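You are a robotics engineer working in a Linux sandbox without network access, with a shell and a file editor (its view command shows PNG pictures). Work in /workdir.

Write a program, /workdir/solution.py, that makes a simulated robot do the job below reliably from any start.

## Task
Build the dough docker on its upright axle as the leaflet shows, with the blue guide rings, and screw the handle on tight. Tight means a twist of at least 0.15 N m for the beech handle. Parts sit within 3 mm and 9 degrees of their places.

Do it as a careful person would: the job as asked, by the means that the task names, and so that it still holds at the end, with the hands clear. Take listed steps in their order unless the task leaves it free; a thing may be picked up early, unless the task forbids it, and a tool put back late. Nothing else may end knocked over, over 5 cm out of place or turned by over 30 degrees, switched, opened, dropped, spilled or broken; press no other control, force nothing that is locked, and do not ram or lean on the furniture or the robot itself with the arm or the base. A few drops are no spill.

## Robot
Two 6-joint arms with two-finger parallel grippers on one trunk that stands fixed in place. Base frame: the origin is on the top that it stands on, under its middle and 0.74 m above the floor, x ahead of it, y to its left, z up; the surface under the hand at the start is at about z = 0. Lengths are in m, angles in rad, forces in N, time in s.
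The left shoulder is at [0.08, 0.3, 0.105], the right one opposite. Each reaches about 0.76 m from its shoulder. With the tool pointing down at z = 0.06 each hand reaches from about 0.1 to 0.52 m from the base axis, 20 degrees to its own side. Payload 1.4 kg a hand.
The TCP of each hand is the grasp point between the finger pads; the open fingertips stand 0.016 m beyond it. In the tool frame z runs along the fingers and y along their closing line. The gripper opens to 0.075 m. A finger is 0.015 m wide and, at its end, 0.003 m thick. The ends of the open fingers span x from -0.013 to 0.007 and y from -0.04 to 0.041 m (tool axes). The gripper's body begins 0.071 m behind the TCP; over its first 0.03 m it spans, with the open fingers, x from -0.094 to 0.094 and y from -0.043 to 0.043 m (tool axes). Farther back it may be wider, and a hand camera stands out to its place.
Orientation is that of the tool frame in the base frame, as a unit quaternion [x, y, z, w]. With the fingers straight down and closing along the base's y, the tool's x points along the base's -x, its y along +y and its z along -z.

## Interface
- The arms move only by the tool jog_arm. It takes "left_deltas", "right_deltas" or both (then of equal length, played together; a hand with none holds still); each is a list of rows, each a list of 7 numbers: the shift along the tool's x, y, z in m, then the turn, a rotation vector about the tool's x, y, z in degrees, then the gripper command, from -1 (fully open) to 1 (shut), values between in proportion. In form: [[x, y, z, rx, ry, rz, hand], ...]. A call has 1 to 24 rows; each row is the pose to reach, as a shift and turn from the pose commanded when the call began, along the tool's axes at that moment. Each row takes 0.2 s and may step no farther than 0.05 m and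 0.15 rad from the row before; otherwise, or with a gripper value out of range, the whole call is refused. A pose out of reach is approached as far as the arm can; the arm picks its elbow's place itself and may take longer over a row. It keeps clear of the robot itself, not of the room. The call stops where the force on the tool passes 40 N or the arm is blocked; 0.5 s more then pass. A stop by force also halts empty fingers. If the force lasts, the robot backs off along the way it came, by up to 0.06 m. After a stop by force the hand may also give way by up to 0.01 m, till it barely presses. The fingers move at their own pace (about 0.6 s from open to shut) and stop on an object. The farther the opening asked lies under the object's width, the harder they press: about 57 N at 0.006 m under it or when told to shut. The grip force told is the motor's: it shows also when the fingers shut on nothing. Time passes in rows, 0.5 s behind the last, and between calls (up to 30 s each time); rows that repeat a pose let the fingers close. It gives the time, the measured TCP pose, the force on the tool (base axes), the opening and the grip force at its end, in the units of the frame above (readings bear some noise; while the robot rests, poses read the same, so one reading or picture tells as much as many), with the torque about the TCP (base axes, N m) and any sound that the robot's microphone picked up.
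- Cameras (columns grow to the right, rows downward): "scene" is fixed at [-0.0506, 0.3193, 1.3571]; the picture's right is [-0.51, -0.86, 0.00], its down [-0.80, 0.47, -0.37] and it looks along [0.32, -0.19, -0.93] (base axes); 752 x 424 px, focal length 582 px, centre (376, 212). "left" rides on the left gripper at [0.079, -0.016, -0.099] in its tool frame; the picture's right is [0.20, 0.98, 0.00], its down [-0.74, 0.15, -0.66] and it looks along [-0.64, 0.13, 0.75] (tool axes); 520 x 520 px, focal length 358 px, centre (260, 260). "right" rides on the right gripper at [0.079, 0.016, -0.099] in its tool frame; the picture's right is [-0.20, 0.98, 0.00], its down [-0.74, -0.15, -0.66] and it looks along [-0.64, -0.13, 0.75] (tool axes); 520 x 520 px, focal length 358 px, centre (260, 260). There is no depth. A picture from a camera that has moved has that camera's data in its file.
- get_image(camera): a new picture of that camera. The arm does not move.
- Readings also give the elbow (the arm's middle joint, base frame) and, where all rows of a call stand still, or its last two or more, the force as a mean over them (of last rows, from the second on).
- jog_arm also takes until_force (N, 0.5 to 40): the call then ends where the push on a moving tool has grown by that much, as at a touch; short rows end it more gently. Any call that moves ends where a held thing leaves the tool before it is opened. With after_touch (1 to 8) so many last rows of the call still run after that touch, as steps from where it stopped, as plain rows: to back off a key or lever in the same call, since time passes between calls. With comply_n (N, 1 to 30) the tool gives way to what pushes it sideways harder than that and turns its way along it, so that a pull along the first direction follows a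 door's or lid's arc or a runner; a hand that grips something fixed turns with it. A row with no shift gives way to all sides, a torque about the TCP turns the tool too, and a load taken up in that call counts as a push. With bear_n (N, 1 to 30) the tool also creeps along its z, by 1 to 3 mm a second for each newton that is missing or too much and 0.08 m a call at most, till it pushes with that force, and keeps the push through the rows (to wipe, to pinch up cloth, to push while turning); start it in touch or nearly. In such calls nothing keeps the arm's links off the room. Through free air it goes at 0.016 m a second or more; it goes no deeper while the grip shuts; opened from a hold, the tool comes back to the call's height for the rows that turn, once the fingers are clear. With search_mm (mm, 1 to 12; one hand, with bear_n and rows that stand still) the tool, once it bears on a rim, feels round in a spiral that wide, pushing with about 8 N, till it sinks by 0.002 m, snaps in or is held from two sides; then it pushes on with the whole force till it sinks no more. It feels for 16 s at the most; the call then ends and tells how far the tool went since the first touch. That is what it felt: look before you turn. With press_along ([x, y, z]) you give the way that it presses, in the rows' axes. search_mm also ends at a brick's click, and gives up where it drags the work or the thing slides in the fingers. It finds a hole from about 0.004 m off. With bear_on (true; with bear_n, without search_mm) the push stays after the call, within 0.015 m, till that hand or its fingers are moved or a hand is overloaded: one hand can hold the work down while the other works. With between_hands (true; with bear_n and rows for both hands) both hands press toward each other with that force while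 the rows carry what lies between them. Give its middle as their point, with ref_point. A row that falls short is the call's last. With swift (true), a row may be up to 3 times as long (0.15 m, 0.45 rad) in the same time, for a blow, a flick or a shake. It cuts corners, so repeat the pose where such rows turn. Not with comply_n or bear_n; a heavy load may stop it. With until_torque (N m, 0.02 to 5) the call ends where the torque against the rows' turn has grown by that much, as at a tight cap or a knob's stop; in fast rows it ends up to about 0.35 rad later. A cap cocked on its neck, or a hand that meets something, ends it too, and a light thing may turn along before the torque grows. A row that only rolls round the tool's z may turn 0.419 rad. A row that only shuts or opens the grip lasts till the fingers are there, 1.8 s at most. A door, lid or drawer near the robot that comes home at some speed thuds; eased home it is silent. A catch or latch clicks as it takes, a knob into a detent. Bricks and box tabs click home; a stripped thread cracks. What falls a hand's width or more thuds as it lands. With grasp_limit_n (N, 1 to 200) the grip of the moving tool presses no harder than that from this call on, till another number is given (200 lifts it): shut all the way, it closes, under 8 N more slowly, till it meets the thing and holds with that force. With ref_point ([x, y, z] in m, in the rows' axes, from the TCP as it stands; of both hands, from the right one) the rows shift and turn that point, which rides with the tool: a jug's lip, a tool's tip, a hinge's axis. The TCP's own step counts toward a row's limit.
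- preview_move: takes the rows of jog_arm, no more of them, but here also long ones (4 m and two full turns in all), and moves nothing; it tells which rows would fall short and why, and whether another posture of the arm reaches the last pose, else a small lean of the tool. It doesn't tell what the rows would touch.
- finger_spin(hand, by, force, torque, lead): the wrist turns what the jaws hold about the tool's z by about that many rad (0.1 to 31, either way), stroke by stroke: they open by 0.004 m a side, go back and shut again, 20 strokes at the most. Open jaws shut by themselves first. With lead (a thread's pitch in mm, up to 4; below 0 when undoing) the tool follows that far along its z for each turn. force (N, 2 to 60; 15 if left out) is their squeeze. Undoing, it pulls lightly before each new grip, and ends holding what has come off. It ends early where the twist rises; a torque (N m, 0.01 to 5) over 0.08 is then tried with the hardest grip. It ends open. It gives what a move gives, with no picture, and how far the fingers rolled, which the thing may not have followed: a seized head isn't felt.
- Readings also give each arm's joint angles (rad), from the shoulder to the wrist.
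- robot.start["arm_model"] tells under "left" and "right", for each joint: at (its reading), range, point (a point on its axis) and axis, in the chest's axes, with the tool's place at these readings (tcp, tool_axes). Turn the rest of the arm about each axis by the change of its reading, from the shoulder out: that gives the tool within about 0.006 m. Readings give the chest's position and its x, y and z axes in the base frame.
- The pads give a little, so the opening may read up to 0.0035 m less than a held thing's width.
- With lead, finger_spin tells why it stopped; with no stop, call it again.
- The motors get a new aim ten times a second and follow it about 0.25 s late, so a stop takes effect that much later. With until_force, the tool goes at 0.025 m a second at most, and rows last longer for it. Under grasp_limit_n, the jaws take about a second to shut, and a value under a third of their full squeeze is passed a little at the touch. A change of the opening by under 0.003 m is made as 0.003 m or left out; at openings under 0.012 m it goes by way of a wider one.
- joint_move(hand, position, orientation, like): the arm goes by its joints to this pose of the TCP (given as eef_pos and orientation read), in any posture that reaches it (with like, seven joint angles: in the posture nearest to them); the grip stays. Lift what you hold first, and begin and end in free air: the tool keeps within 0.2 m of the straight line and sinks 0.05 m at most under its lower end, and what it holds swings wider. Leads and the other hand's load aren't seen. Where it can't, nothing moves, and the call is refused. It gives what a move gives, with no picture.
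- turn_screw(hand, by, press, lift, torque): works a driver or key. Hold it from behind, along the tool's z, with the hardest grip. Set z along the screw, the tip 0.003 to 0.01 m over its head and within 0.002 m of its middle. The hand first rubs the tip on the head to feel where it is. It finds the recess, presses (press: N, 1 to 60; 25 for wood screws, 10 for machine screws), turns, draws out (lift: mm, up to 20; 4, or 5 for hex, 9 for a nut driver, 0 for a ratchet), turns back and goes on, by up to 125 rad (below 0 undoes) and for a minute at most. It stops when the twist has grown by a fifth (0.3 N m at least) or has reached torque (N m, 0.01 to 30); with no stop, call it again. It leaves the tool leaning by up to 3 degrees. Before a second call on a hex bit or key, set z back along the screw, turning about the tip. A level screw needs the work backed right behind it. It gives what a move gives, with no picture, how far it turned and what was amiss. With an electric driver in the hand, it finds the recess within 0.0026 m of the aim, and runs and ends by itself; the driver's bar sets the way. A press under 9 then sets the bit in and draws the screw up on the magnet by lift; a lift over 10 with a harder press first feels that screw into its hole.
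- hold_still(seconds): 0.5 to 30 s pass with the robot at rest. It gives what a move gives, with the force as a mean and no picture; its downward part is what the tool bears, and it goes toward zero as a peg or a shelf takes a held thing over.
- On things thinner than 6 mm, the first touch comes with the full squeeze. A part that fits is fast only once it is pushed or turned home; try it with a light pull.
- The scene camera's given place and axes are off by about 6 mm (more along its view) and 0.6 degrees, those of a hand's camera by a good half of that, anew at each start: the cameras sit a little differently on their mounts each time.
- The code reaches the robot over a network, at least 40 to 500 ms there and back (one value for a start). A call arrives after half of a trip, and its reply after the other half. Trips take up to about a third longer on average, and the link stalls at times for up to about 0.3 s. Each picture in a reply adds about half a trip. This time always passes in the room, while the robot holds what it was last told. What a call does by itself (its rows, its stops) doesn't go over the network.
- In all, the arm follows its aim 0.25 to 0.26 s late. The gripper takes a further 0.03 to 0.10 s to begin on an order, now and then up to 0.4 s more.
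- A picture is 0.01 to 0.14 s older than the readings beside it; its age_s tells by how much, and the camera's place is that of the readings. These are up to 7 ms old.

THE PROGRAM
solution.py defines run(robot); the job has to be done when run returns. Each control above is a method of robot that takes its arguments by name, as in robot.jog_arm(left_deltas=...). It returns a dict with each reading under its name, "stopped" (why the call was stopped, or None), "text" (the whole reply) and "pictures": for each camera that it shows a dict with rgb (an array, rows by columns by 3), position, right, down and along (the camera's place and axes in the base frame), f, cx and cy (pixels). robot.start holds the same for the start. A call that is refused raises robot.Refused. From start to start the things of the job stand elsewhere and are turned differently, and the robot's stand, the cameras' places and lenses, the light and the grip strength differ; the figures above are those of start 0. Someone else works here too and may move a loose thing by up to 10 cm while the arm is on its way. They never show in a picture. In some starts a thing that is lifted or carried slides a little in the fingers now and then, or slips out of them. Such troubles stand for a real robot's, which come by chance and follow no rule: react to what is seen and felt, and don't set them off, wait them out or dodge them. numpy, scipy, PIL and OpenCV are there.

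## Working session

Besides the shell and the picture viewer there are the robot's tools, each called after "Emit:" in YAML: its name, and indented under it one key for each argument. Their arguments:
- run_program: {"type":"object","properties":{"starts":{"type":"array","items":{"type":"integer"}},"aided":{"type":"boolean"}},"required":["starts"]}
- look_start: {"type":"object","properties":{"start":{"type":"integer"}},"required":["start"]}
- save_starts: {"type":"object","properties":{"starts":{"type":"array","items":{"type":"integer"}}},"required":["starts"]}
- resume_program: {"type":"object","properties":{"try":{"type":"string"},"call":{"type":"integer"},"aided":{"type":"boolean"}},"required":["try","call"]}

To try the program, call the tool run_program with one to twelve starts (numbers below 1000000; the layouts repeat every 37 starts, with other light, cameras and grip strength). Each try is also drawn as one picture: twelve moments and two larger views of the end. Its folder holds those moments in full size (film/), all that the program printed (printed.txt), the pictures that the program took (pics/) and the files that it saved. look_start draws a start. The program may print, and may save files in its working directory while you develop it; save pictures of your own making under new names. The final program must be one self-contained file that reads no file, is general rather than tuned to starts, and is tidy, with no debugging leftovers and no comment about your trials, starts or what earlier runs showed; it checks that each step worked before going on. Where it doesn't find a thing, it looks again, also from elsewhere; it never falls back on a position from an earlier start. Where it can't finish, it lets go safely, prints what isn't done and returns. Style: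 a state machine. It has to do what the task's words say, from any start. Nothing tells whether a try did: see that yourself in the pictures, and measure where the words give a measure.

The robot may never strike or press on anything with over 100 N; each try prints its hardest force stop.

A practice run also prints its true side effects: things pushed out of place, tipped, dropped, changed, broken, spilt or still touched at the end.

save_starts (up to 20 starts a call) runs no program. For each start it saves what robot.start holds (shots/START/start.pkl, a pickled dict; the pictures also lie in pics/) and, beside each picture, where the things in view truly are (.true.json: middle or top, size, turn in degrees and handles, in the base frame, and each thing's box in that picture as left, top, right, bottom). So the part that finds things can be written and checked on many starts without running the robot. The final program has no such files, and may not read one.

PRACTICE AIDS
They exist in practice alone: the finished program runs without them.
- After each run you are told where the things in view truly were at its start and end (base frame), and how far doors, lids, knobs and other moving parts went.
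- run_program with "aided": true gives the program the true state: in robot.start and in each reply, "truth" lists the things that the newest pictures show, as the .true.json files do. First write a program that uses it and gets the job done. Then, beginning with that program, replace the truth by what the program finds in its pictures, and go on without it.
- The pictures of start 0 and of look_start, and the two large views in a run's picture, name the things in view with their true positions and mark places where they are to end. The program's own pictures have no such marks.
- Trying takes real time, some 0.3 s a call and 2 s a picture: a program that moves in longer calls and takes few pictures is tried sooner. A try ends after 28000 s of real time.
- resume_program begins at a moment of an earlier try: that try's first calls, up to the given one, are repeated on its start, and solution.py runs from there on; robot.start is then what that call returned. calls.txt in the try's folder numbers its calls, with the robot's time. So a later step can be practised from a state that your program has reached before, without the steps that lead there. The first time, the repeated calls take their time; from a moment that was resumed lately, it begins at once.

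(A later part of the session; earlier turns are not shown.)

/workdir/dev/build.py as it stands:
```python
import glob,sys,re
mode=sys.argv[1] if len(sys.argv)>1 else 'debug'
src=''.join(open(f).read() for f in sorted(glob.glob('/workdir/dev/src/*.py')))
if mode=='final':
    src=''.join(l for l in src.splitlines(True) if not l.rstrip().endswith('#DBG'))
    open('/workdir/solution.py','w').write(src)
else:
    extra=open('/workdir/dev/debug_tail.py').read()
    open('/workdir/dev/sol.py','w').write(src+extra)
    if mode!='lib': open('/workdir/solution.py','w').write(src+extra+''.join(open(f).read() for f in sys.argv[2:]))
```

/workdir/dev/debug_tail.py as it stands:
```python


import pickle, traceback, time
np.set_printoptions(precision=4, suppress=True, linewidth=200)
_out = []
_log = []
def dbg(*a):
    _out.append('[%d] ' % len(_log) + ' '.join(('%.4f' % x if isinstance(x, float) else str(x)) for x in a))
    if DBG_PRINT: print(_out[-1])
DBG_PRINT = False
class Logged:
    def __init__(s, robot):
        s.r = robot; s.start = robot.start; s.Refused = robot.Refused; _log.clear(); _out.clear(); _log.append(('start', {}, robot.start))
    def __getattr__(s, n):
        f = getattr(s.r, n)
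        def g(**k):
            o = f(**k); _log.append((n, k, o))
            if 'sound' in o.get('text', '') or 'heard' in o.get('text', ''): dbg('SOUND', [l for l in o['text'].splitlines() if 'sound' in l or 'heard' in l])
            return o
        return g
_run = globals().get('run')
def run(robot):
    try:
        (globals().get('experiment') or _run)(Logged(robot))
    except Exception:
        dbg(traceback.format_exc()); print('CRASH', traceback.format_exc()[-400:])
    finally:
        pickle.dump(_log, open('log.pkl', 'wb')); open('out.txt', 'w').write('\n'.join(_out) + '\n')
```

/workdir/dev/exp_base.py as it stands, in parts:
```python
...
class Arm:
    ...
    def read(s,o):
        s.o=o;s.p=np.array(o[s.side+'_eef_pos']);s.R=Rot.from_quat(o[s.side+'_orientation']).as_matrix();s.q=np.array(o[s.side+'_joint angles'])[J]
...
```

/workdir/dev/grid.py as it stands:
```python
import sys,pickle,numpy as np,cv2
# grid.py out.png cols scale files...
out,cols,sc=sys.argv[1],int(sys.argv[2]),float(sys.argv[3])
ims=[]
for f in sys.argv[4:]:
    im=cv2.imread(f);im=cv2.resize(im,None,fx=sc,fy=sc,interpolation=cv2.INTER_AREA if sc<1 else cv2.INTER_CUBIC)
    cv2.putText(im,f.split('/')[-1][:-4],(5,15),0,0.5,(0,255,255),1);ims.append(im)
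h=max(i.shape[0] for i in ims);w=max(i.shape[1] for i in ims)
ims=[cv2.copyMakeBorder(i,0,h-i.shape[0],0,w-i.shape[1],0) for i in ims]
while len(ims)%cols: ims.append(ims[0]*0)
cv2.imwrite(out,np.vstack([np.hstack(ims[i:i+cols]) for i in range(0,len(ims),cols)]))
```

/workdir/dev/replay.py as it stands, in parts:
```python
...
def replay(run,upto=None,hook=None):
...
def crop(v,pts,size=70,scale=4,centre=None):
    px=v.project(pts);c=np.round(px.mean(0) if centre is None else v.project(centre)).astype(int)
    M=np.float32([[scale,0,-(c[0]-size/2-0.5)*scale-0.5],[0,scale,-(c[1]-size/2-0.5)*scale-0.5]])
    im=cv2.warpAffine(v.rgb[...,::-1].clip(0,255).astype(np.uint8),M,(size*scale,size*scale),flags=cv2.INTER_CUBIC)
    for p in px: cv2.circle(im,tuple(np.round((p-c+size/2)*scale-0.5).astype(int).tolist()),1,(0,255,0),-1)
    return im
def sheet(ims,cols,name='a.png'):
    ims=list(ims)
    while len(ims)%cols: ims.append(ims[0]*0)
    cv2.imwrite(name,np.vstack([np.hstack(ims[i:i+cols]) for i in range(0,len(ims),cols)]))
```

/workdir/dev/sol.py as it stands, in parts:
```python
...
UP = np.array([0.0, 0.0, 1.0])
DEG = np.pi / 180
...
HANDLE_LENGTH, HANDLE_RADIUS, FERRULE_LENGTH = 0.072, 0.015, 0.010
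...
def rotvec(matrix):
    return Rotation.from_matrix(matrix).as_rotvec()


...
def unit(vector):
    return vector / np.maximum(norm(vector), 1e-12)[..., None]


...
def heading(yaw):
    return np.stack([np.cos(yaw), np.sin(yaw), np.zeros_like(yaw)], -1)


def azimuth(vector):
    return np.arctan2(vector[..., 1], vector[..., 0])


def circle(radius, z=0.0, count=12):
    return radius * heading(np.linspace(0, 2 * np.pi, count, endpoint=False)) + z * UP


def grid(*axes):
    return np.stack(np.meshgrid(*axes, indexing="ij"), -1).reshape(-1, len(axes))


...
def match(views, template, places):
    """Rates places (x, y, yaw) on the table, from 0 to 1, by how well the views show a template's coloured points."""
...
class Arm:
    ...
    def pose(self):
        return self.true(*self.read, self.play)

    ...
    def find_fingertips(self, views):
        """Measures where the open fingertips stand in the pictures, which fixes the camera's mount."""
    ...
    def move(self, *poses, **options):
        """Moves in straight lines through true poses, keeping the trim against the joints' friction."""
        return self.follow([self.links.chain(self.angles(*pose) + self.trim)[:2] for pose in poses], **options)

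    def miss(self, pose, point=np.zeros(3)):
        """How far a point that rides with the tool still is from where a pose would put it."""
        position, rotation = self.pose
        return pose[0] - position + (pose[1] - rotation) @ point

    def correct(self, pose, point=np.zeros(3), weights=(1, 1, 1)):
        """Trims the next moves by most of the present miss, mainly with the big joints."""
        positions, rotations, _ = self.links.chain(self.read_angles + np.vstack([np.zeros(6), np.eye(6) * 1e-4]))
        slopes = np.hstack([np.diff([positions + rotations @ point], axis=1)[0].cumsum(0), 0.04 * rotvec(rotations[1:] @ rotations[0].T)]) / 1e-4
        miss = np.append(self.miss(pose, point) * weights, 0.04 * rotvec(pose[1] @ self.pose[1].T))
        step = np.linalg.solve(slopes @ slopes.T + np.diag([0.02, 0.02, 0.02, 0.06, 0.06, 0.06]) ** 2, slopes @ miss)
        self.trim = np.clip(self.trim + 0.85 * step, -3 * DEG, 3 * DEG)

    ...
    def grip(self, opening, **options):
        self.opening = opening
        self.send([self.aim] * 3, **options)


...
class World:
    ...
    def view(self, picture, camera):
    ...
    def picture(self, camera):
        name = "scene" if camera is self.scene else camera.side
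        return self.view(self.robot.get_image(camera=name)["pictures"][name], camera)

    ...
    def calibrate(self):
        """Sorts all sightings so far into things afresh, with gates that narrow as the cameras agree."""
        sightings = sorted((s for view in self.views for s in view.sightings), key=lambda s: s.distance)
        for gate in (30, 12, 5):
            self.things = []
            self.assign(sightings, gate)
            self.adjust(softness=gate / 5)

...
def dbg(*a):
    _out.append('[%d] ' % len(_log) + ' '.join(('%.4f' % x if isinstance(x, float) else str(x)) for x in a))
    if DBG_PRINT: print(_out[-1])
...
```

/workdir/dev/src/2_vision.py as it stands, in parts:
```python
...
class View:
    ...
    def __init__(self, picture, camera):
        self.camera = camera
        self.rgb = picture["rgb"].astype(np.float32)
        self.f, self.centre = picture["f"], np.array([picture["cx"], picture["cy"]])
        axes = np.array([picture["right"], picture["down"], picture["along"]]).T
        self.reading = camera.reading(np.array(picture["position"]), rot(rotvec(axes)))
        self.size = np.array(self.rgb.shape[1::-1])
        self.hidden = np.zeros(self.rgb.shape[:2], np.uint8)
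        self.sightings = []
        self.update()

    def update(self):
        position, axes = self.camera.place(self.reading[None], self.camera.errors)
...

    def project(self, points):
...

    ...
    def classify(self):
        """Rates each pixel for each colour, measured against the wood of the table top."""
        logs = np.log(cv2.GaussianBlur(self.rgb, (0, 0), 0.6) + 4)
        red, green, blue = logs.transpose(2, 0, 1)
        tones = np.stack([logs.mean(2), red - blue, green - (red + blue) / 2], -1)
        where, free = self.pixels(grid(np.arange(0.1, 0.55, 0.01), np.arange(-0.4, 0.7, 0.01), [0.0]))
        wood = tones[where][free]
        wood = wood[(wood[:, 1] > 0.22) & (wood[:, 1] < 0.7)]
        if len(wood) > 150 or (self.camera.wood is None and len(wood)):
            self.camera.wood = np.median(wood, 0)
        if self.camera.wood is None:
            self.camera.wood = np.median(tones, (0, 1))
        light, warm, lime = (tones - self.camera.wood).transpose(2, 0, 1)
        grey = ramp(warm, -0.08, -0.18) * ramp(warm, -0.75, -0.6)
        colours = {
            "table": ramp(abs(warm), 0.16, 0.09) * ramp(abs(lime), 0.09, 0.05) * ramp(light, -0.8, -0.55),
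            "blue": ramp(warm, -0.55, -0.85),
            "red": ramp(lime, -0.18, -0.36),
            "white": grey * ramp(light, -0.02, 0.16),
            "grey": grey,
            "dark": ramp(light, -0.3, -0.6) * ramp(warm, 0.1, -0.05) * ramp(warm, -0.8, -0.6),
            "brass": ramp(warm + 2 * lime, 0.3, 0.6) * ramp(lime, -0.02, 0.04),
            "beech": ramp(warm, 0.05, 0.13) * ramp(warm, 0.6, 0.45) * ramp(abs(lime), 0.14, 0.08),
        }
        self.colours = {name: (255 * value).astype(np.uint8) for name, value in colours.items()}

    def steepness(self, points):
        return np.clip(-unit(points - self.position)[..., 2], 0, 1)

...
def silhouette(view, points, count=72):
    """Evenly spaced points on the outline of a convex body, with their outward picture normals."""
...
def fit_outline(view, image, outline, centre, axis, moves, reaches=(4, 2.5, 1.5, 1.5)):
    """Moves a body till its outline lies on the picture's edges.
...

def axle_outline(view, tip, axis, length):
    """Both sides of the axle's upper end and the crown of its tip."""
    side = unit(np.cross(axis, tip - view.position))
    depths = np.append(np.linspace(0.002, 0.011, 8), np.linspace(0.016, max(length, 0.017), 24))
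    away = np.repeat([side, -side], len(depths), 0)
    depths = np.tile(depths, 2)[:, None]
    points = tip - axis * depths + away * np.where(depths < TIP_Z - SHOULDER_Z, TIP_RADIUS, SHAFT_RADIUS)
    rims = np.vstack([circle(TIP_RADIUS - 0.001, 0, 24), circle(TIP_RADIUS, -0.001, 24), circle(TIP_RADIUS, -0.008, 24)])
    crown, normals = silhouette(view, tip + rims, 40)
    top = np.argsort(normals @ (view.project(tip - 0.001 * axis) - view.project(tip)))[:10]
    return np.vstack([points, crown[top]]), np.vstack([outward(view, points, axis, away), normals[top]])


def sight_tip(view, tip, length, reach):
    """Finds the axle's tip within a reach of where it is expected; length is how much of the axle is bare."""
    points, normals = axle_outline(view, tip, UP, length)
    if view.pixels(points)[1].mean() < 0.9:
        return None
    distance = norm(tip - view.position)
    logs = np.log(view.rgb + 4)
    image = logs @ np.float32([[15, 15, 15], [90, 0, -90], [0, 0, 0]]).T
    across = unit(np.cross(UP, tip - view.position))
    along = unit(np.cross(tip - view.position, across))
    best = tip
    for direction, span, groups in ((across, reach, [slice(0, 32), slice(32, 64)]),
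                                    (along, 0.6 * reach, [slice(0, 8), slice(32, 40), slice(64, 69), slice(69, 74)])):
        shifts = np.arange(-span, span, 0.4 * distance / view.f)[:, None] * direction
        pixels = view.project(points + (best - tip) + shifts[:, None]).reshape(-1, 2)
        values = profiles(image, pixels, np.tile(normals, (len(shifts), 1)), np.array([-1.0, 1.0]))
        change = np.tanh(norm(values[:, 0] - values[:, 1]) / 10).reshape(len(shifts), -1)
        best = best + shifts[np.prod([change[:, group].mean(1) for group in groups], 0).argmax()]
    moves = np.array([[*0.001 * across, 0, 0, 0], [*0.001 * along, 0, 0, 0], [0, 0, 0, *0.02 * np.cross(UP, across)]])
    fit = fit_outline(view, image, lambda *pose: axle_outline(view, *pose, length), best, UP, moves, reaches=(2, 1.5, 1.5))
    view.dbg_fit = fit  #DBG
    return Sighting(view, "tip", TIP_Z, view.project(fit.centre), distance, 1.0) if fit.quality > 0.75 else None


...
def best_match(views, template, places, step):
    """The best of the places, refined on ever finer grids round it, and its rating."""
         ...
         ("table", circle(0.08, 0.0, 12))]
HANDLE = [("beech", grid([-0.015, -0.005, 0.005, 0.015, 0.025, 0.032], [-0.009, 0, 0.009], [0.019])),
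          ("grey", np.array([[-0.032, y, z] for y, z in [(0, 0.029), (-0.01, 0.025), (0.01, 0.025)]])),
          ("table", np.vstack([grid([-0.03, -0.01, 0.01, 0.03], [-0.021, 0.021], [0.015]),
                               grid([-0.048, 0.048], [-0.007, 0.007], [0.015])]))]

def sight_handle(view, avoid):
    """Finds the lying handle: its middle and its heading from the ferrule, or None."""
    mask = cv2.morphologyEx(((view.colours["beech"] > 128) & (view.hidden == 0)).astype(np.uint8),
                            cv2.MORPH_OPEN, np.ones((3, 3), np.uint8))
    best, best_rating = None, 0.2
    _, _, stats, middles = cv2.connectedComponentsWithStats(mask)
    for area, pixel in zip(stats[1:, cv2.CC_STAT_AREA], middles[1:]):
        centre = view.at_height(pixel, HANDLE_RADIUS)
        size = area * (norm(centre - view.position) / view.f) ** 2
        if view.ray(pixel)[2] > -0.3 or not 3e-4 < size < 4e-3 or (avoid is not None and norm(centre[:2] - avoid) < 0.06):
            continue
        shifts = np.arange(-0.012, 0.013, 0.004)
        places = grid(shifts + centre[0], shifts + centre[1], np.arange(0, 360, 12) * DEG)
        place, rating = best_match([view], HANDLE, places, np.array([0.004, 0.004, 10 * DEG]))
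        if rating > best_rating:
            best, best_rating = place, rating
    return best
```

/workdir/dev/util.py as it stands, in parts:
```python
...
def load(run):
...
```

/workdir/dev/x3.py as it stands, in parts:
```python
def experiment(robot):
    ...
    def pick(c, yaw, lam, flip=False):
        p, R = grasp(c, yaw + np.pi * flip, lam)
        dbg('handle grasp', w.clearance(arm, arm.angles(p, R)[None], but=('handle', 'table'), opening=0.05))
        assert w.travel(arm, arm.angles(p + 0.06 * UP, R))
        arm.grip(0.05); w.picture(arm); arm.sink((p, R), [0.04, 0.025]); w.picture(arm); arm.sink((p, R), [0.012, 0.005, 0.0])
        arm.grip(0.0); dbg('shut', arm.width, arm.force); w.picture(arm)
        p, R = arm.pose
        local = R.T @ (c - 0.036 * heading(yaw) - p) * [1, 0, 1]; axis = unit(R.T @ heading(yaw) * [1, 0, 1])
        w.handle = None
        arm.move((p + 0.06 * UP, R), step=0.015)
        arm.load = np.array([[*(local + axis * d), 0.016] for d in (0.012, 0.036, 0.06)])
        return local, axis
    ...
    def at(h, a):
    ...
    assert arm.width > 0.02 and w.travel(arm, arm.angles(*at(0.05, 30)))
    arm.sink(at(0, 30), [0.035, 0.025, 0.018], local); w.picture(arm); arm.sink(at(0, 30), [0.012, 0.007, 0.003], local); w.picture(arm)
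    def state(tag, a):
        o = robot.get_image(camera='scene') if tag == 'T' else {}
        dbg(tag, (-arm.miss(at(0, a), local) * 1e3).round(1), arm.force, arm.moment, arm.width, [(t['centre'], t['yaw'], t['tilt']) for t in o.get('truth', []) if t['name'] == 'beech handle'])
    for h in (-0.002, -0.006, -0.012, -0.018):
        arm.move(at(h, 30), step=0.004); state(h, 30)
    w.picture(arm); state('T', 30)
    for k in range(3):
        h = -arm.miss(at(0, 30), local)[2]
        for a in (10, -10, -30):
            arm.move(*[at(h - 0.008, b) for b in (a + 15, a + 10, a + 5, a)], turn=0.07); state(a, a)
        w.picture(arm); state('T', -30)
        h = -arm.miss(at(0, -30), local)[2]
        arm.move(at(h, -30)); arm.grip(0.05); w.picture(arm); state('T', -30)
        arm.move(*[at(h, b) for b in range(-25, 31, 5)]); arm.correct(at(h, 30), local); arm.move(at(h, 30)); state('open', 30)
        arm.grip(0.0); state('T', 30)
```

```bash
cd /workdir; tail -n +5 runs/012_start0/out.txt | cut -c1-200; cd dev; rm -f a.png; python3 grid.py a.png 6 0.52 $(ls ../runs/012_start0/pics/*left.png | tail -n +15)
```

```text
[34] stand [0.3468 0.0306 0.    ] 0.8040
[42] tip [0.3499 0.0264] [[-0.0, 0.2], [0.0, 0.1], [0.1, -0.2]]
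[42] handle grasp [0.0041]
[47]    sink 0.0400 [ 0.8  3.4 -5.2]
[48]    sink 0.0250 [ 0.2  0.5 -1.8]
[50]    sink 0.0120 [0.8 0.2 0.1]
[51]    sink 0.0050 [ 0.4 -0.8  0.6]
[52]    sink 0.0000 [-0.5 -0.3 -0.6]
[53] shut 0.0242 [-0.2 -0.1  1.2]
[55] replace -90.0000
[58]    sink 0.0300 [-0.3  3.  -2.4]
[59]    sink 0.0120 [-0.8  0.5  0.3]
[60]    sink 0.0050 [0.2 0.4 0.2]
[61]    sink 0.0000 [ 1.   0.3 -0.4]
[64] handle grasp [0.0354]
[69]    sink 0.0400 [-0.3 -1.6 -4. ]
[70]    sink 0.0250 [ 0.2 -1.3  0. ]
[72]    sink 0.0120 [ 0.2  0.2 -0.3]
[73]    sink 0.0050 [-0.3  0.7 -0.3]
[74]    sink 0.0000 [-1.   0.7 -0.2]
[75] shut 0.0242 [-2.4  0.6  0.8]
[77] margins [0.057, 0.093, 0.089, 0.07, 0.057, 0.049, 0.046, 0.049, 0.057, 0.068, 0.083, 0.105, 0.134]
[79]    sink 0.0350 [-0.5 -1.3  4.8]
[80]    sink 0.0250 [ 0.  -1.4  1.1]
[81]    sink 0.0180 [-0.8  0.  -0.2]
[83]    sink 0.0120 [0.  1.2 0.3]
[84]    sink 0.0070 [ 1.  -0.   0.1]
[85]    sink 0.0030 [ 0.7  0.1 -1. ]
[87] -0.0020 [-0.1 -0.4 -1. ] [ 0.1  1.4 -0.9] [ 0.03 -0.01 -0.11] 0.0242 []
[88] -0.0060 [-0.4 -0.3 -3.7] [ 1.4 -0.7  0.4] [ 0.06  0.02 -0.05] 0.0242 []
[89] -0.0120 [ 0.8 -0.4 -5.7] [ 1.3 -1.6  3.6] [ 0.22  0.35 -0.04] 0.0242 []
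[90] -0.0180 [ 1.7 -0.4 -6. ] [ 1.2 -1.   5. ] [ 0.28  0.33 -0.08] 0.0242 []
[92] T [ 1.7 -0.4 -6. ] [ 1.2 -1.   5. ] [ 0.28  0.33 -0.08] 0.0242 [([0.355, 0.031, 0.241], 167.0, 0)]
[93] 10 [ 0.7 -2.1 -6.3] [ 0.3 -1.2  2.5] [0.18 0.16 0.09] 0.0242 []
[94] -10 [ 0.2 -1.6 -6.6] [-1.4 -0.8 -1.3] [0.12 0.12 0.16] 0.0242 []
[95] -30 [-0.1 -2.2 -6.2] [-5.   1.3 -2.9] [0.04 0.06 0.14] 0.0242 []
[97] T [-0.1 -2.2 -6.2] [-5.   1.3 -2.9] [0.04 0.06 0.14] 0.0242 [([0.354, 0.03, 0.24], 107.0, 0)]
[101] T [-0.9 -1.5 -6. ] [ 0.3 -0.1  0.1] [-0.05 -0.01 -0.01] 0.0502 [([0.355, 0.03, 0.24], 107.0, 0)]
[103] open [ 0.5  0.3 -5.8] [ 0.5 -0.6  0.6] [-0.01 -0.01 -0.01] 0.0502 []
[105] T [ 0.4  0.2 -5.8] [ 0.4  1.3 -0.1] [-0.09 -0.11 -0.02] 0.0242 [([0.355, 0.031, 0.241], 107.0, 0)]
[106] 10 [-0.  -2.  -6.6] [ 0.6 -1.3  2.4] [0.09 0.14 0.07] 0.0242 []
[107] -10 [-0.6 -1.3 -6.7] [-2.9  0.8 -0.1] [0.   0.05 0.14] 0.0242 []
[108] -30 [-0.9 -1.9 -6.5] [-4.9  2.3 -0.1] [0.26 0.21 0.14] 0.0242 []
[110] T [-0.9 -1.9 -6.5] [-4.9  2.3 -0.1] [0.26 0.21 0.14] 0.0242 [([0.354, 0.03, 0.24], 48.0, 0)]
[114] T [-0.7 -2.5 -6.2] [-0.8 -0.6 -1. ] [-0.02 -0.04  0.09] 0.0502 [([0.355, 0.03, 0.24], 48.0, 0)]
[116] open [-0.2 -0.3 -6.4] [-0.9  2.9  0.1] [ 0.05  0.05 -0.08] 0.0502 []
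[118] T [ 0.3 -0.1 -6.8] [0.1 2.7 0.9] [-0.11 -0.12 -0.01] 0.0242 [([0.355, 0.031, 0.24], 48.0, 0)]
[119] 10 [ 0.1 -1.7 -7.6] [-0.2 -1.8  4.2] [0.11 0.21 0.05] 0.0242 []
[120] -10 [-0.3 -1.4 -7.9] [-4.8  1.8 -0.1] [0.09 0.18 0.17] 0.0242 []
[121] -30 [-0.8 -2.1 -7.6] [-5.3  2.4  0.9] [0.11 0.15 0.12] 0.0242 []
[123] T [-0.8 -2.2 -7.6] [-5.3  2.4  0.9] [0.11 0.15 0.12] 0.0242 [([0.354, 0.029, 0.24], -12.0, 0)]
[127] T [-0.6 -1.6 -7.8] [-1.6  0.2 -3. ] [-0.07 -0.02  0.01] 0.0502 [([0.355, 0.03, 0.24], -12.0, 0)]
[129] open [ 0.2  0.  -7.4] [-0.4  1.9 -1.6] [-0.03 -0.01  0.  ] 0.0502 []
[131] T [-0.  -0.1 -7.3] [-0.5  2.1  0.6] [-0.09 -0.05  0.  ] 0.0242 [([0.355, 0.031, 0.24], -12.0, 0)]
```

View /workdir/dev/a.png

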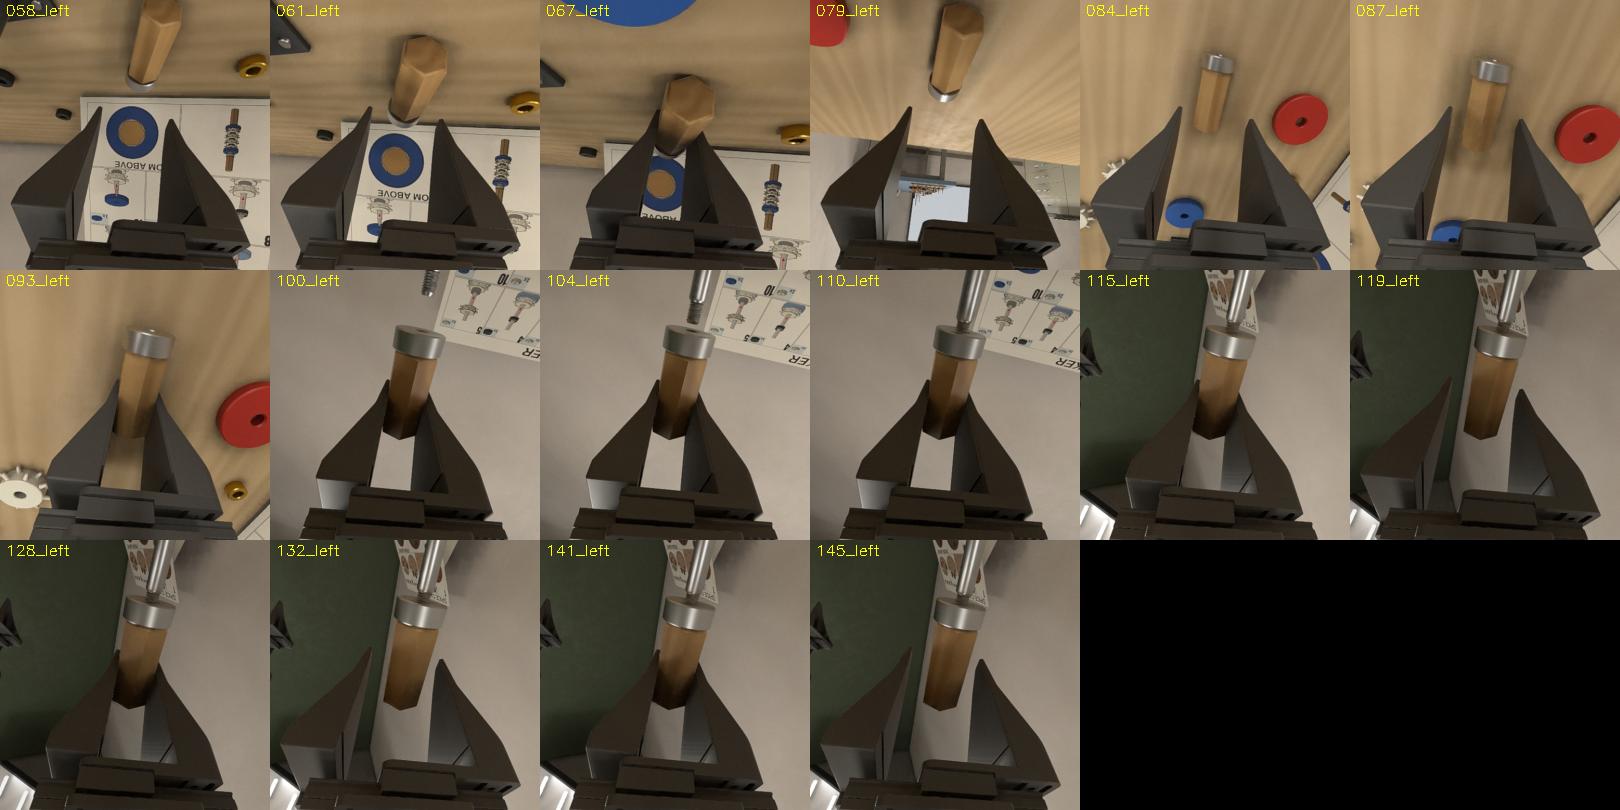

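```bash
cd /workdir/dev; python3 - <<'EOF'
s=open('x3.py').read()
a=s.index("    for k in range(3):")
s=s[:a]+'''    tight = 0
    for k in range(50):
        h = -arm.miss(at(0, 30), local)[2]; row = []
        for a in (10, -10, -30) + ((-35, -40) if tight else ()):
            arm.move(*[at(h - 0.004, b) for b in ((a + 15, a + 10, a + 5, a) if a > -31 else (a,))], turn=0.07)
            p, R = arm.pose; lag = rotvec(R @ at(h, a)[1].T)[2] / DEG
            row.append((round(lag, 1), round(float(arm.moment[2]), 2), round(float(arm.force @ np.cross(UP, heading(out + a * DEG))), 1)))
            if arm.moment[2] > 0.4 + 0.4 * tight: break
        dbg(k, round(h * 1e3, 1), [tuple(map(float, r)) for r in row], arm.width)
        hit = lag > 4 or arm.moment[2] > 0.4
        if hit: state('T', a); w.picture(arm)
        a = a + lag
        h = -arm.miss(at(0, a), local)[2]
        arm.move(at(h, a)); arm.grip(0.05)
        if hit or k % 6 == 5: state('T', a)
        tight += hit
        if tight == 3: break
        start = a + 60 if a < -15 else a
        arm.move(*[at(h, b) for b in np.linspace(a, start, 12)]); arm.correct(at(h, start), local); arm.move(at(h, start))
        arm.grip(0.0)
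        if hit:
            for b in np.arange(start - 3, start - 9 - 9 * tight, -3):
                arm.move(at(h, b)); dbg('  step', round(b - start), round(rotvec(arm.pose[1] @ at(h, b)[1].T)[2] / DEG, 1), arm.moment, arm.force, arm.width)
            state('T', b); arm.move(at(h, start)); arm.grip(0.05); state('T', b)
            arm.move(at(h, 30)); arm.grip(0.0)
            if tight == 2: break
'''
s=s.replace("w.picture(arm); arm.sink","arm.sink").replace("arm.force); w.picture(arm)","arm.force)")
open('x4.py','w').write(s)
EOF
python3 build.py debug xp.py x4.py
```

```text
(no output)
```

Emit:
run_program:
  starts: [0]
  aided: true

```text
start 0: the program ran to its end; ended at 491 s after 323 calls; force stops 0; side effects: dk handle is still touched; picture: runs/013_start0/film.png
truly, at the start (base frame, m): blue guide ring middle [0.329, 0.146, 0.006], turned -178.0 degrees; white studded wheel middle [0.357, -0.271, 0.007], turned 144.0 degrees; black spacer middle [0.458, -0.037, 0.006], turned 133.0 degrees; white studded wheel middle [0.176, 0.12, 0.007], turned 116.0 degrees; black spacer middle [0.087, 0.005, 0.006], turned 108.0 degrees; white studded wheel middle [0.247, 0.203, 0.007], turned 8.0 degrees; black spacer middle [0.554, -0.016, 0.006], turned 141.0 degrees; white studded wheel middle [0.242, -0.009, 0.007], turned -172.0 degrees; blue guide ring middle [0.31, -0.152, 0.006], turned -151.0 degrees; brass collar middle [0.464, 0.229, 0.005], turned -63.0 degrees; beech handle middle [0.427, 0.143, 0.015], turned 158.0 degrees; red guide ring middle [0.435, 0.32, 0.006], turned 90.0 degrees; yellow turmeric pot middle [0.425, -0.39, 0.021], turned 0.0 degrees; brown cumin pot middle [0.345, -0.385, 0.021], turned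 0.0 degrees; white salt pot middle [0.505, -0.385, 0.021], turned 0.0 degrees; red guide ring middle [0.48, -0.18, 0.006], turned 90.0 degrees
truly, at the end (base frame, m): blue guide ring middle [0.329, 0.146, 0.006], turned -178.0 degrees; white studded wheel middle [0.357, -0.271, 0.007], turned 144.0 degrees; black spacer middle [0.087, 0.005, 0.006], turned 108.0 degrees; white studded wheel middle [0.247, 0.203, 0.007], turned 8.0 degrees; black spacer middle [0.554, -0.016, 0.006], turned 141.0 degrees; white studded wheel middle [0.242, -0.009, 0.007], turned -172.0 degrees; blue guide ring middle [0.31, -0.152, 0.006], turned -151.0 degrees; brass collar middle [0.464, 0.229, 0.005], turned -63.0 degrees; beech handle middle [0.355, 0.03, 0.236], turned 166.0 degrees; docker axle middle [0.355, 0.03, 0.108], turned -91.0 degrees; red guide ring middle [0.48, -0.18, 0.006], turned 90.0 degrees; red chilli pot middle [0.285, -0.46, 0.021], turned 0.0 degrees; black mustard pot middle [0.265, -0.38, 0.021], turned 0.0 degrees; dough docker leaflet middle [0.614, 0.243, 0.133], turned -94.0 degrees; red guide ring middle [0.435, 0.32, 0.006], turned 90.0 degrees; brown cumin pot middle [0.345, -0.385, 0.021], turned 0.0 degrees
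```

```bash
cd /workdir; grep -v sink runs/013_start0/out.txt | tail -n +12 | cut -c1-200
```

```text
[81] -0.0060 [-0.3 -0.1 -4. ] [ 1.2 -2.   2. ] [0.08 0.04 0.02] 0.0242 []
[82] -0.0120 [ 0.2 -0.1 -7. ] [ 0.4 -2.4  3.1] [ 0.24  0.38 -0.03] 0.0242 []
[83] -0.0180 [ 2.  -0.5 -7.5] [ 1.6 -1.7  4.7] [ 0.3   0.33 -0.07] 0.0242 []
[85] T [ 2.1 -0.5 -7.5] [ 1.6 -1.7  4.7] [ 0.3   0.33 -0.07] 0.0242 [([0.355, 0.03, 0.241], 167.0, 0)]
[88] 0 -7.5000 [(0.6, 0.12, -1.9), (0.8, 0.12, -1.1), (0.7, 0.13, -5.7)] 0.0242
[96] 1 -5.6000 [(0.6, 0.04, -0.9), (0.5, 0.14, -2.4), (0.5, 0.1, -4.8)] 0.0242
[104] 2 -5.7000 [(0.5, 0.14, -2.6), (0.8, 0.14, -2.1), (0.5, 0.13, -2.0)] 0.0242
[112] 3 -6.8000 [(0.7, 0.1, -1.9), (1.0, 0.14, -0.9), (0.8, 0.13, -3.0)] 0.0242
[120] 4 -7.4000 [(0.9, 0.12, -1.8), (0.7, 0.12, -1.0), (0.7, 0.14, -2.8)] 0.0242
[128] 5 -8.1000 [(0.8, 0.11, -1.0), (0.7, 0.12, -1.7), (0.5, 0.05, -4.4)] 0.0242
[131] T [-2.  -1.9 -8.6] [-2.4  0.9 -2.8] [-0.06  0.   -0.01] 0.0502 [([0.355, 0.03, 0.239], 168.0, 0)]
[137] 6 -9.1000 [(0.5, 0.14, -2.2), (1.0, 0.13, -2.4), (0.6, 0.1, -3.8)] 0.0242
[145] 7 -9.2000 [(0.8, 0.12, -0.9), (0.8, 0.1, -1.9), (0.8, 0.12, -4.4)] 0.0242
[153] 8 -9.6000 [(0.6, 0.13, -1.6), (0.9, 0.11, -2.6), (0.6, 0.14, -3.7)] 0.0242
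[161] 9 -10.0000 [(0.6, 0.07, -0.3), (0.5, 0.11, -1.1), (0.5, 0.11, -4.8)] 0.0242
[169] 10 -10.1000 [(0.6, 0.16, -2.2), (0.6, 0.12, -2.0), (1.0, 0.12, -2.8)] 0.0242
[177] 11 -11.0000 [(0.7, 0.09, -1.0), (0.8, 0.05, -1.2), (0.6, 0.13, -5.1)] 0.0242
[180] T [ -1.1  -2.1 -11.4] [-2.1  0.7 -1.6] [-0.08 -0.02  0.01] 0.0502 [([0.355, 0.03, 0.238], 168.0, 0)]
[186] 12 -11.9000 [(1.0, 0.1, -2.6), (0.8, 0.14, -1.4), (0.7, 0.13, -2.4)] 0.0242
[194] 13 -11.7000 [(0.8, 0.14, -2.0), (0.7, 0.14, -1.2), (0.7, 0.14, -2.9)] 0.0242
[202] 14 -12.9000 [(0.7, 0.16, -2.6), (0.8, 0.11, -1.1), (0.7, 0.15, -3.7)] 0.0242
[210] 15 -13.0000 [(0.9, 0.1, -1.4), (1.2, 0.16, -2.4), (0.6, 0.08, -4.1)] 0.0242
[218] 16 -14.3000 [(0.7, 0.15, -1.2), (0.4, 0.13, -1.5), (0.9, 0.14, -1.5)] 0.0242
[226] 17 -15.6000 [(0.7, 0.06, -1.1), (0.7, 0.07, -2.2), (0.5, 0.13, -4.8)] 0.0242
[229] T [ -0.9  -2.  -16. ] [-2.5  1.1 -2.7] [-0.09  0.02 -0.04] 0.0504 [([0.355, 0.03, 0.237], 169.0, 0)]
[235] 18 -16.6000 [(0.8, 0.1, -2.7), (0.7, 0.1, -0.6), (0.5, 0.13, -3.1)] 0.0242
[243] 19 -17.4000 [(0.8, 0.1, -1.5), (1.0, 0.14, -1.7), (0.5, 0.08, -4.8)] 0.0242
[251] 20 -18.2000 [(1.0, 0.14, -3.0), (0.8, 0.09, -2.0), (0.5, 0.12, -5.0)] 0.0242
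[259] 21 -19.4000 [(1.1, 0.11, -1.6), (0.9, 0.12, -1.8), (0.5, 0.16, -3.8)] 0.0242
[267] 22 -20.3000 [(0.9, 0.13, -2.0), (0.8, 0.1, -2.1), (0.9, 0.15, -5.4)] 0.0242
[275] 23 -21.1000 [(1.3, 0.13, -0.9), (1.1, 0.11, -0.4), (0.8, 0.36, -4.6)] 0.0242
[278] T [ -0.7  -1.  -21.4] [-3.7  1.  -2.5] [ 0.    0.03 -0.03] 0.0502 [([0.355, 0.03, 0.236], 169.0, 0)]
[282] 24 -21.0000 [(2.7, 1.06, -6.8)] 0.0262
[283] T [  1.9  -2.1 -21.5] [-1.5 -7.1  2.7] [ 0.17 -0.06  1.06] 0.0262 [([0.355, 0.03, 0.236], 162.0, 0)]
[287] T [  1.7  -1.6 -21.4] [ 1.6 -1.   0. ] [-0.08  0.    0.04] 0.0502 [([0.355, 0.03, 0.236], 163.0, 0)]
[291]   step -3 2.3000 [ 0.   -0.28  0.99] [ 0.2 -5.6  0.6] 0.0264
[292]   step -6 2.2000 [ 0.11 -0.11  1.  ] [ 0.8 -6.1  0.7] 0.0266
[293]   step -9 2.2000 [0.39 0.01 0.98] [  3.  -10.    2.3] 0.0271
[294]   step -12 2.0000 [0.19 0.09 0.91] [ 2.7 -7.6  1.1] 0.0274
[295]   step -15 2.3000 [0.09 0.   0.93] [ 2.5 -7.6  1.4] 0.0276
[296] T [  1.4  -2.5 -22.2] [ 2.5 -7.6  1.4] [0.09 0.   0.93] 0.0276 [([0.355, 0.03, 0.236], 162.0, 0)]
[299] T [ -1.4   0.2 -24. ] [ 1.5  1.4 -2.5] [-0.01 -0.07 -0.07] 0.0504 [([0.355, 0.03, 0.236], 170.0, 0)]
[302] 25 -20.8000 [(1.8, 1.07, -7.1)] 0.0264
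[303] T [  0.4  -1.1 -21.2] [-1.3 -7.6  2.2] [ 0.15 -0.03  1.07] 0.0264 [([0.355, 0.03, 0.236], 162.0, 0)]
[307] T [ -0.6  -0.4 -22.9] [ 0.1  0.7 -2.2] [-0.12 -0.03  0.  ] 0.0504 [([0.355, 0.03, 0.236], 163.0, 0)]
[311]   step -3 2.1000 [ 0.01 -0.23  0.94] [-1.5 -5.9  0. ] 0.0266
[312]   step -6 2.1000 [-0.03 -0.24  0.86] [-0.4 -6.5  0.4] 0.0269
[313]   step -9 1.5000 [ 0.05 -0.15  0.91] [-0.7 -7.3 -0.7] 0.0274
[314]   step -12 2.0000 [0.12 0.03 0.87] [ 1.8 -6.5 -0.4] 0.0276
[315]   step -15 2.0000 [0.03 0.04 0.65] [ 3.7 -8.4 -0.1] 0.0276
[316]   step -18 1.4000 [0.12 0.07 0.49] [ 0.9 -5.2  0.2] 0.0276
[317]   step -21 1.2000 [0.04 0.02 0.46] [-0.7 -4.5 -0.5] 0.0276
[318]   step -24 1.4000 [0.08 0.09 0.3 ] [-1.4 -0.6 -0.1] 0.0276
[319] T [ -1.1   0.5 -24.7] [-1.4 -0.6 -0.1] [0.08 0.09 0.3 ] 0.0276 [([0.355, 0.03, 0.236], 163.0, 0)]
[322] T [ -1.2   0.6 -24.3] [ 0.5  1.2 -3. ] [-0.03 -0.01 -0.07] 0.0504 [([0.355, 0.03, 0.236], -176.0, 0)]
```

```bash
cd /workdir/dev; python3 - <<'EOF'
import pickle,re,collections
c=collections.Counter()
for run in ('010_start0','011_start0','013_start0'):
    L=pickle.load(open(f'../runs/{run}/log.pkl','rb'))
    for n,k,o in L[1:]:
        for l in o['text'].splitlines():
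            if not re.match(r'(clock|left|right|chest)[ _:]',l): c[(run[:3],re.sub(r'[\d.]+','#',l)[:260])]+=1
        c[tuple(sorted(x for x in o if not re.match('left|right|chest',x)))]+=1
for k,v in c.items(): print(v,k)
EOF
```

```text
151 ('clock', 'pictures', 'stopped', 'text')
36 ('010', 'taken')
36 ('pictures', 'stopped', 'taken', 'text')
314 ('clock', 'pictures', 'stopped', 'text', 'truth')
40 ('011', 'taken')
72 ('pictures', 'stopped', 'taken', 'text', 'truth')
59 ('011', 'stops so far: #, the hardest at # N')
9 ('011', 'stopped in row # (left hand): the force on the tool passed its limit at # N (the readings are from after the stop); the commanded pose is now the measured one')
1 ('clock', 'pictures', 'stopped', 'stopped in row 2 (left hand)', 'stops so far', 'text', 'truth')
3 ('clock', 'pictures', 'stopped', 'stopped in row 15 (left hand)', 'stops so far', 'text', 'truth')
50 ('clock', 'pictures', 'stopped', 'stops so far', 'text', 'truth')
1 ('clock', 'pictures', 'stopped', 'stopped in row 3 (left hand)', 'stops so far', 'text', 'truth')
1 ('clock', 'pictures', 'stopped', 'stopped in row 12 (left hand)', 'stops so far', 'text', 'truth')
3 ('clock', 'pictures', 'stopped', 'stopped in row 8 (left hand)', 'stops so far', 'text', 'truth')
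32 ('013', 'taken')
```

```bash
cd /workdir/dev; wc -l src/*.py; sed -n '/^class World/,$p' src/4_world.py | head -120
```

```text
   94 src/1_base.py
  303 src/2_vision.py
  268 src/3_arm.py
  260 src/4_world.py
  925 total
class World:
    """Takes pictures, and keeps the map of the table and the calibration that follow from them."""

    VOXEL, CORNER, VOXELS, TALLEST = 0.01, np.array([-0.2, -0.8, 0.0]), (100, 180, 36), 0.27

    def __init__(self, robot):
        self.robot, self.scene = robot, SceneCamera()
        self.arms = [Arm(robot, "left"), Arm(robot, "right")]
        self.views, self.things, self.random = [], [], np.random.default_rng(0)
        self.stand = self.handle = self.clutter = None
        self.tip = Thing("tip", None)
        self.axle_top = TIP_Z

    def view(self, picture, camera):
        view = View(picture, camera)
        for arm in self.arms:
            centres, radii = arm.spheres(arm.read_angles)
            if arm is camera:
                arm.hide_fingers(view)
                centres, radii = centres[-5:], radii[-5:]
            view.hide_spheres(centres, radii)
        view.classify()
        return view

    def picture(self, camera):
        name = "scene" if camera is self.scene else camera.side
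        return self.view(self.robot.get_image(camera=name)["pictures"][name], camera)

    def look(self, camera):
        """Takes a picture and enters the discs that it shows."""
        view = self.picture(camera)
        self.enter(view)
        return view

    def enter(self, view):
        view.sightings = sight_discs(view)
        self.views.append(view)
        self.assign(view.sightings, 6)

    def assign(self, sightings, gate):
        """Gives each sighting to the thing that it lies within gate pixels of, or to a new one."""
        for sighting in sightings:
            view = sighting.view
            rivals = [(norm(view.project(thing.centre) - sighting.pixel), index) for index, thing in enumerate(self.things)
                      if thing.present and thing.kind == sighting.kind and all(s.view is not view for s in thing.sightings)]
            miss, index = min(rivals, default=(np.inf, None))
            if miss > (min(gate, 16) if view.camera is self.scene else gate):
                self.things.append(Thing(sighting.kind, view.at_height(sighting.pixel, sighting.z)[:2]))
                index = -1
            self.things[index].sightings.append(sighting)

    def calibrate(self):
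        """Sorts all sightings so far into things afresh, with gates that narrow as the cameras agree."""
        sightings = sorted((s for view in self.views for s in view.sightings), key=lambda s: s.distance)
        for gate in (30, 12, 5):
            self.things = []
            self.assign(sightings, gate)
            self.adjust(softness=gate / 5)

    def adjust(self, softness=1.0):
        """Bundle adjustment of the arms' and cameras' errors and the things' places."""
        things = [thing for thing in [*self.things, self.tip] if len(thing.sightings) > 1]
        cameras = [*self.arms, self.scene]
        ends = np.cumsum([len(camera.spread) for camera in cameras])
        groups = []
        for camera in cameras:
            seen = [(index, s) for index, thing in enumerate(things) for s in thing.sightings if s.view.camera is camera]
            groups.append([np.array(column) for column in zip(*[
                (index, s.view.reading, s.z, (s.pixel - s.view.centre) / s.view.f, s.distance, s.view.f, s.vagueness)
                for index, s in seen])])

        def misses(values):
            *errors, places = np.split(values, ends)
            rows = [values[:ends[-1]]]
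            for camera, scaled, group in zip(cameras, errors, groups):
                if group:
                    index, readings, z, flat, distance, f, vagueness = group
                    position, axes = camera.place(readings, scaled * camera.spread)
                    points = np.column_stack([places.reshape(-1, 2)[index] / 100, z])
                    local = np.einsum("ni,nij->nj", points - position, axes)
                    miss = np.column_stack([(local[:, :2] / local[:, 2:] - flat) * f[:, None] / 0.6,
                                            (norm(local) / distance - 1) / vagueness]) / softness
                    rows.append((miss / (1 + (miss ** 2).sum(1, keepdims=True) / 6) ** 0.42).ravel())
                if camera is not self.scene and camera.fingertips is not None:
                    mount, axes = camera.camera_in_tool(scaled * camera.spread)
                    local = (camera.fingertips[0] - mount) @ axes
                    rows.append((local[:, :2] / local[:, 2:] - camera.fingertips[1]).ravel() / 0.0007)
            return np.concatenate(rows)

        start = np.concatenate([camera.errors / camera.spread for camera in cameras] + [100 * thing.xy for thing in things])
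        *errors, places = np.split(least_squares(misses, start, max_nfev=15, ftol=1e-4).x, ends)
        for camera, scaled in zip(cameras, errors):
            camera.errors = scaled * camera.spread
        for view in self.views:
            view.update()
        for thing in self.things:
            first = thing.sightings[0]
            thing.xy = first.view.at_height(first.pixel, first.z)[:2]
        for thing, xy in zip(things, places.reshape(-1, 2) / 100):
            thing.xy = xy

    def find_stand(self):
        places = grid(np.arange(0.12, 0.65, 0.01), np.arange(-0.6, 0.75, 0.01), [0.0])
        places = places[np.min([norm(places - arm.base) for arm in self.arms], 0) > 0.14]
        place, rating = best_match(self.views, STAND, places, np.array([0.01, 0.01, 0]))
        self.stand = place[:2] if rating > 0.4 else None
        dbg("stand", place, rating)  #DBG

    def bare(self, points):
        """Whether the views see bare table behind the points."""
        bare = seen = 0
        for view in self.views:
            share, visible = view.share("table", points[..., None, :])
            weight = visible * view.steepness(points) ** 2
            bare, seen = bare + share * weight, seen + weight
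        return bare > np.maximum(0.3 * seen, 0.08)

    def find_clutter(self):
        """Maps the distance to all unknown things: whatever is left after carving out the free lines of sight."""
        cells = grid(np.arange(self.VOXELS[0]), np.arange(self.VOXELS[1]), [0]) * self.VOXEL + self.CORNER
```

```bash
cd /workdir/dev; python3 - <<'EOF'
s=open('src/2_vision.py').read()
s=s.replace('self.rgb = picture["rgb"].astype(np.float32)','self.rgb = picture["rgb"]')
s=s.replace('logs = np.log(cv2.GaussianBlur(self.rgb, (0, 0), 0.6) + 4)','logs = np.log(cv2.GaussianBlur(self.rgb.astype(np.float32), (0, 0), 0.6) + 4)')
s=s.replace('''    def steepness(self''','''    def tones(self):
        """Lightness and warmth, in which steel and beech stand out from the table."""
        return np.log(self.rgb.astype(np.float32) + 4) @ np.float32([[15, 15, 15], [90, 0, -90]]).T

    def steepness(self''')
s=s.replace('''    logs = np.log(view.rgb + 4)
    image = logs @ np.float32([[15, 15, 15], [90, 0, -90], [0, 0, 0]]).T
''','''    image = view.tones()
''')
a=s.index('def sight_handle')
s=s[:a].rstrip('\n')+'\n'
s=s.replace('''def axle_outline(''','''def handle_outline(view, centre, axis, roll):
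    """The silhouettes of the handle's ferrule and six-sided wood; roll is the direction in which two flats face."""
    ridge = unit(np.cross(roll, axis))
    frame = np.array([ridge, np.cross(axis, ridge), axis])
    bodies = [centre + (np.vstack([circle(HANDLE_RADIUS, z, count) for z in ends]) - HANDLE_LENGTH / 2 * UP) @ frame
              for ends, count in (((0.0005, FERRULE_LENGTH), 48), ((FERRULE_LENGTH, HANDLE_LENGTH - 0.001), 6))]
    points, normals = [], []
    for body, other in (bodies, bodies[::-1]):
        hull = cv2.convexHull(view.project(other).astype(np.float32))
        outline = silhouette(view, body, 60)
        bare = [cv2.pointPolygonTest(hull, pixel.tolist(), True) < -1.5 for pixel in view.project(outline[0])]
        points.append(outline[0][bare])
        normals.append(outline[1][bare])
    return np.vstack(points), np.vstack(normals)


def fit_handle(view, centre, axis, rolls, moves, **options):
    fits = [fit_outline(view, view.tones(), lambda *pose: handle_outline(view, *pose, roll), centre, axis, moves, **options)
            for roll in rolls]
    return max(fits, key=lambda fit: fit.quality)


def axle_outline(''')
a=s.index('HANDLE = [')
s=s[:a]+'''HANDLE = [("beech", grid([-0.015, -0.005, 0.005], [-0.008, 0, 0.008], [0.018])),
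          ("beech", grid([0.015, 0.024, 0.032], [-0.008, 0, 0.008], [0.018])),
          ("grey", np.array([[-0.032, y, z] for y, z in [(0, 0.029), (-0.01, 0.025), (0.01, 0.025)]])),
          ("table", grid([-0.03, -0.01, 0.01, 0.03], [-0.022, 0.022], [0.015])),
          ("table", grid([-0.05, 0.05], [-0.007, 0.007], [0.015]))]
'''
open('src/2_vision.py','w').write(s)
EOF
cat > t19.py <<'EOF'
from replay import *
w,L=replay('012',78);a=w.arms[0];allv=w.views;w.views=[v for v in allv if v.call<42]
a.find_fingertips([v for v in w.views if v.camera is a]);w.calibrate()
for v in allv: v.update()
def find(views):
    places=grid(np.arange(0.0,0.7,0.008),np.arange(-0.6,0.85,0.008),[0.0])
    places=places[match(views,[("beech",0.018*UP[None])],places)>0.5]
    places=(places[:,None]+grid([0],[0],np.arange(0,360,15)*DEG)).reshape(-1,3)
    return len(places),best_match(views,HANDLE,places,np.array([0.008,0.008,15*DEG]))
t=time.time();n,(p,r)=find(w.views);print(n,p*[1,1,1/DEG],r,time.time()-t)
for v in w.views[:1]: print(find([v]))
ims=[]
for v in allv:
    if v.call<42: continue
    p0=p if v.call<55 else np.array([0.33,0.33,-90*DEG])
    for d in ([0,0,0],[0.004,-0.003,6*DEG]):
        q=p0+d;axis=heading(q[2]);moves=np.diag([0.004,0.004,0.001,0,0,5*DEG])
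        f=fit_handle(v,np.append(q[:2],0.0145),axis,[UP,np.cross(UP,axis)],moves,reaches=(12,8,4,2,1.5))
        print(v.call,f.centre,round(azimuth(f.axis)/DEG,1),round(f.quality,2),end=' || ')
    print(best_match([v],HANDLE,p0[None],np.array([0.008,0.008,15*DEG])))
    ims.append(crop(v,handle_outline(v,f.centre,f.axis,np.cross(UP,axis))[0],size=220,scale=2))
sheet(ims,4)
EOF
python3 build.py lib; rm -f a.png; python3 t19.py
```

```text
6240 [  0.4213   0.1402 161.7   ] 0.9951747277462075 0.2756028175354004
(6528, (array([0.4204, 0.1421, 2.7405]), np.float64(0.9330183459165208)))
45 [0.4235 0.141  0.0131] 155.6 0.49 || 45 [0.4315 0.1369 0.0134] 158.5 0.42 || (array([0.4299, 0.1398, 2.9322]), np.float64(0.7327265477568872))
48 [0.4224 0.1402 0.0137] 158.1 0.53 || 48 [0.42   0.1406 0.0171] 161.2 0.31 || (array([0.4126, 0.1414, 2.8431]), np.float64(0.6583488268655718))
53 [0.4225 0.1406 0.0142] 159.4 0.67 || 53 [0.4268 0.1423 0.0139] 173.1 0.29 || (array([0.4145, 0.1397, 2.8916]), np.float64(0.2059999836665904))
63 [0.3266 0.3212 0.0132] -89.6 0.59 || 63 [0.3332 0.3208 0.0136] -77.7 0.33 || (array([ 0.327 ,  0.3293, -1.7349]), np.float64(0.6885737130161269))
67 [0.3262 0.3291 0.013 ] -90.1 0.62 || 67 [0.3265 0.3292 0.0131] -89.3 0.6 || (array([ 0.3263,  0.3296, -1.5804]), np.float64(0.9761874173327016))
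70 [0.3277 0.3281 0.0116] -89.6 0.45 || 70 [0.3278 0.328  0.0116] -89.4 0.48 || (array([ 0.3259,  0.3315, -1.5996]), np.float64(0.9742739600305658))
75 [0.33   0.3291 0.0139] -90.5 0.4 || 75 [0.33   0.3291 0.0143] -90.3 0.4 || (array([ 0.3287,  0.3338, -1.5708]), np.float64(0.9271966341362359))
```

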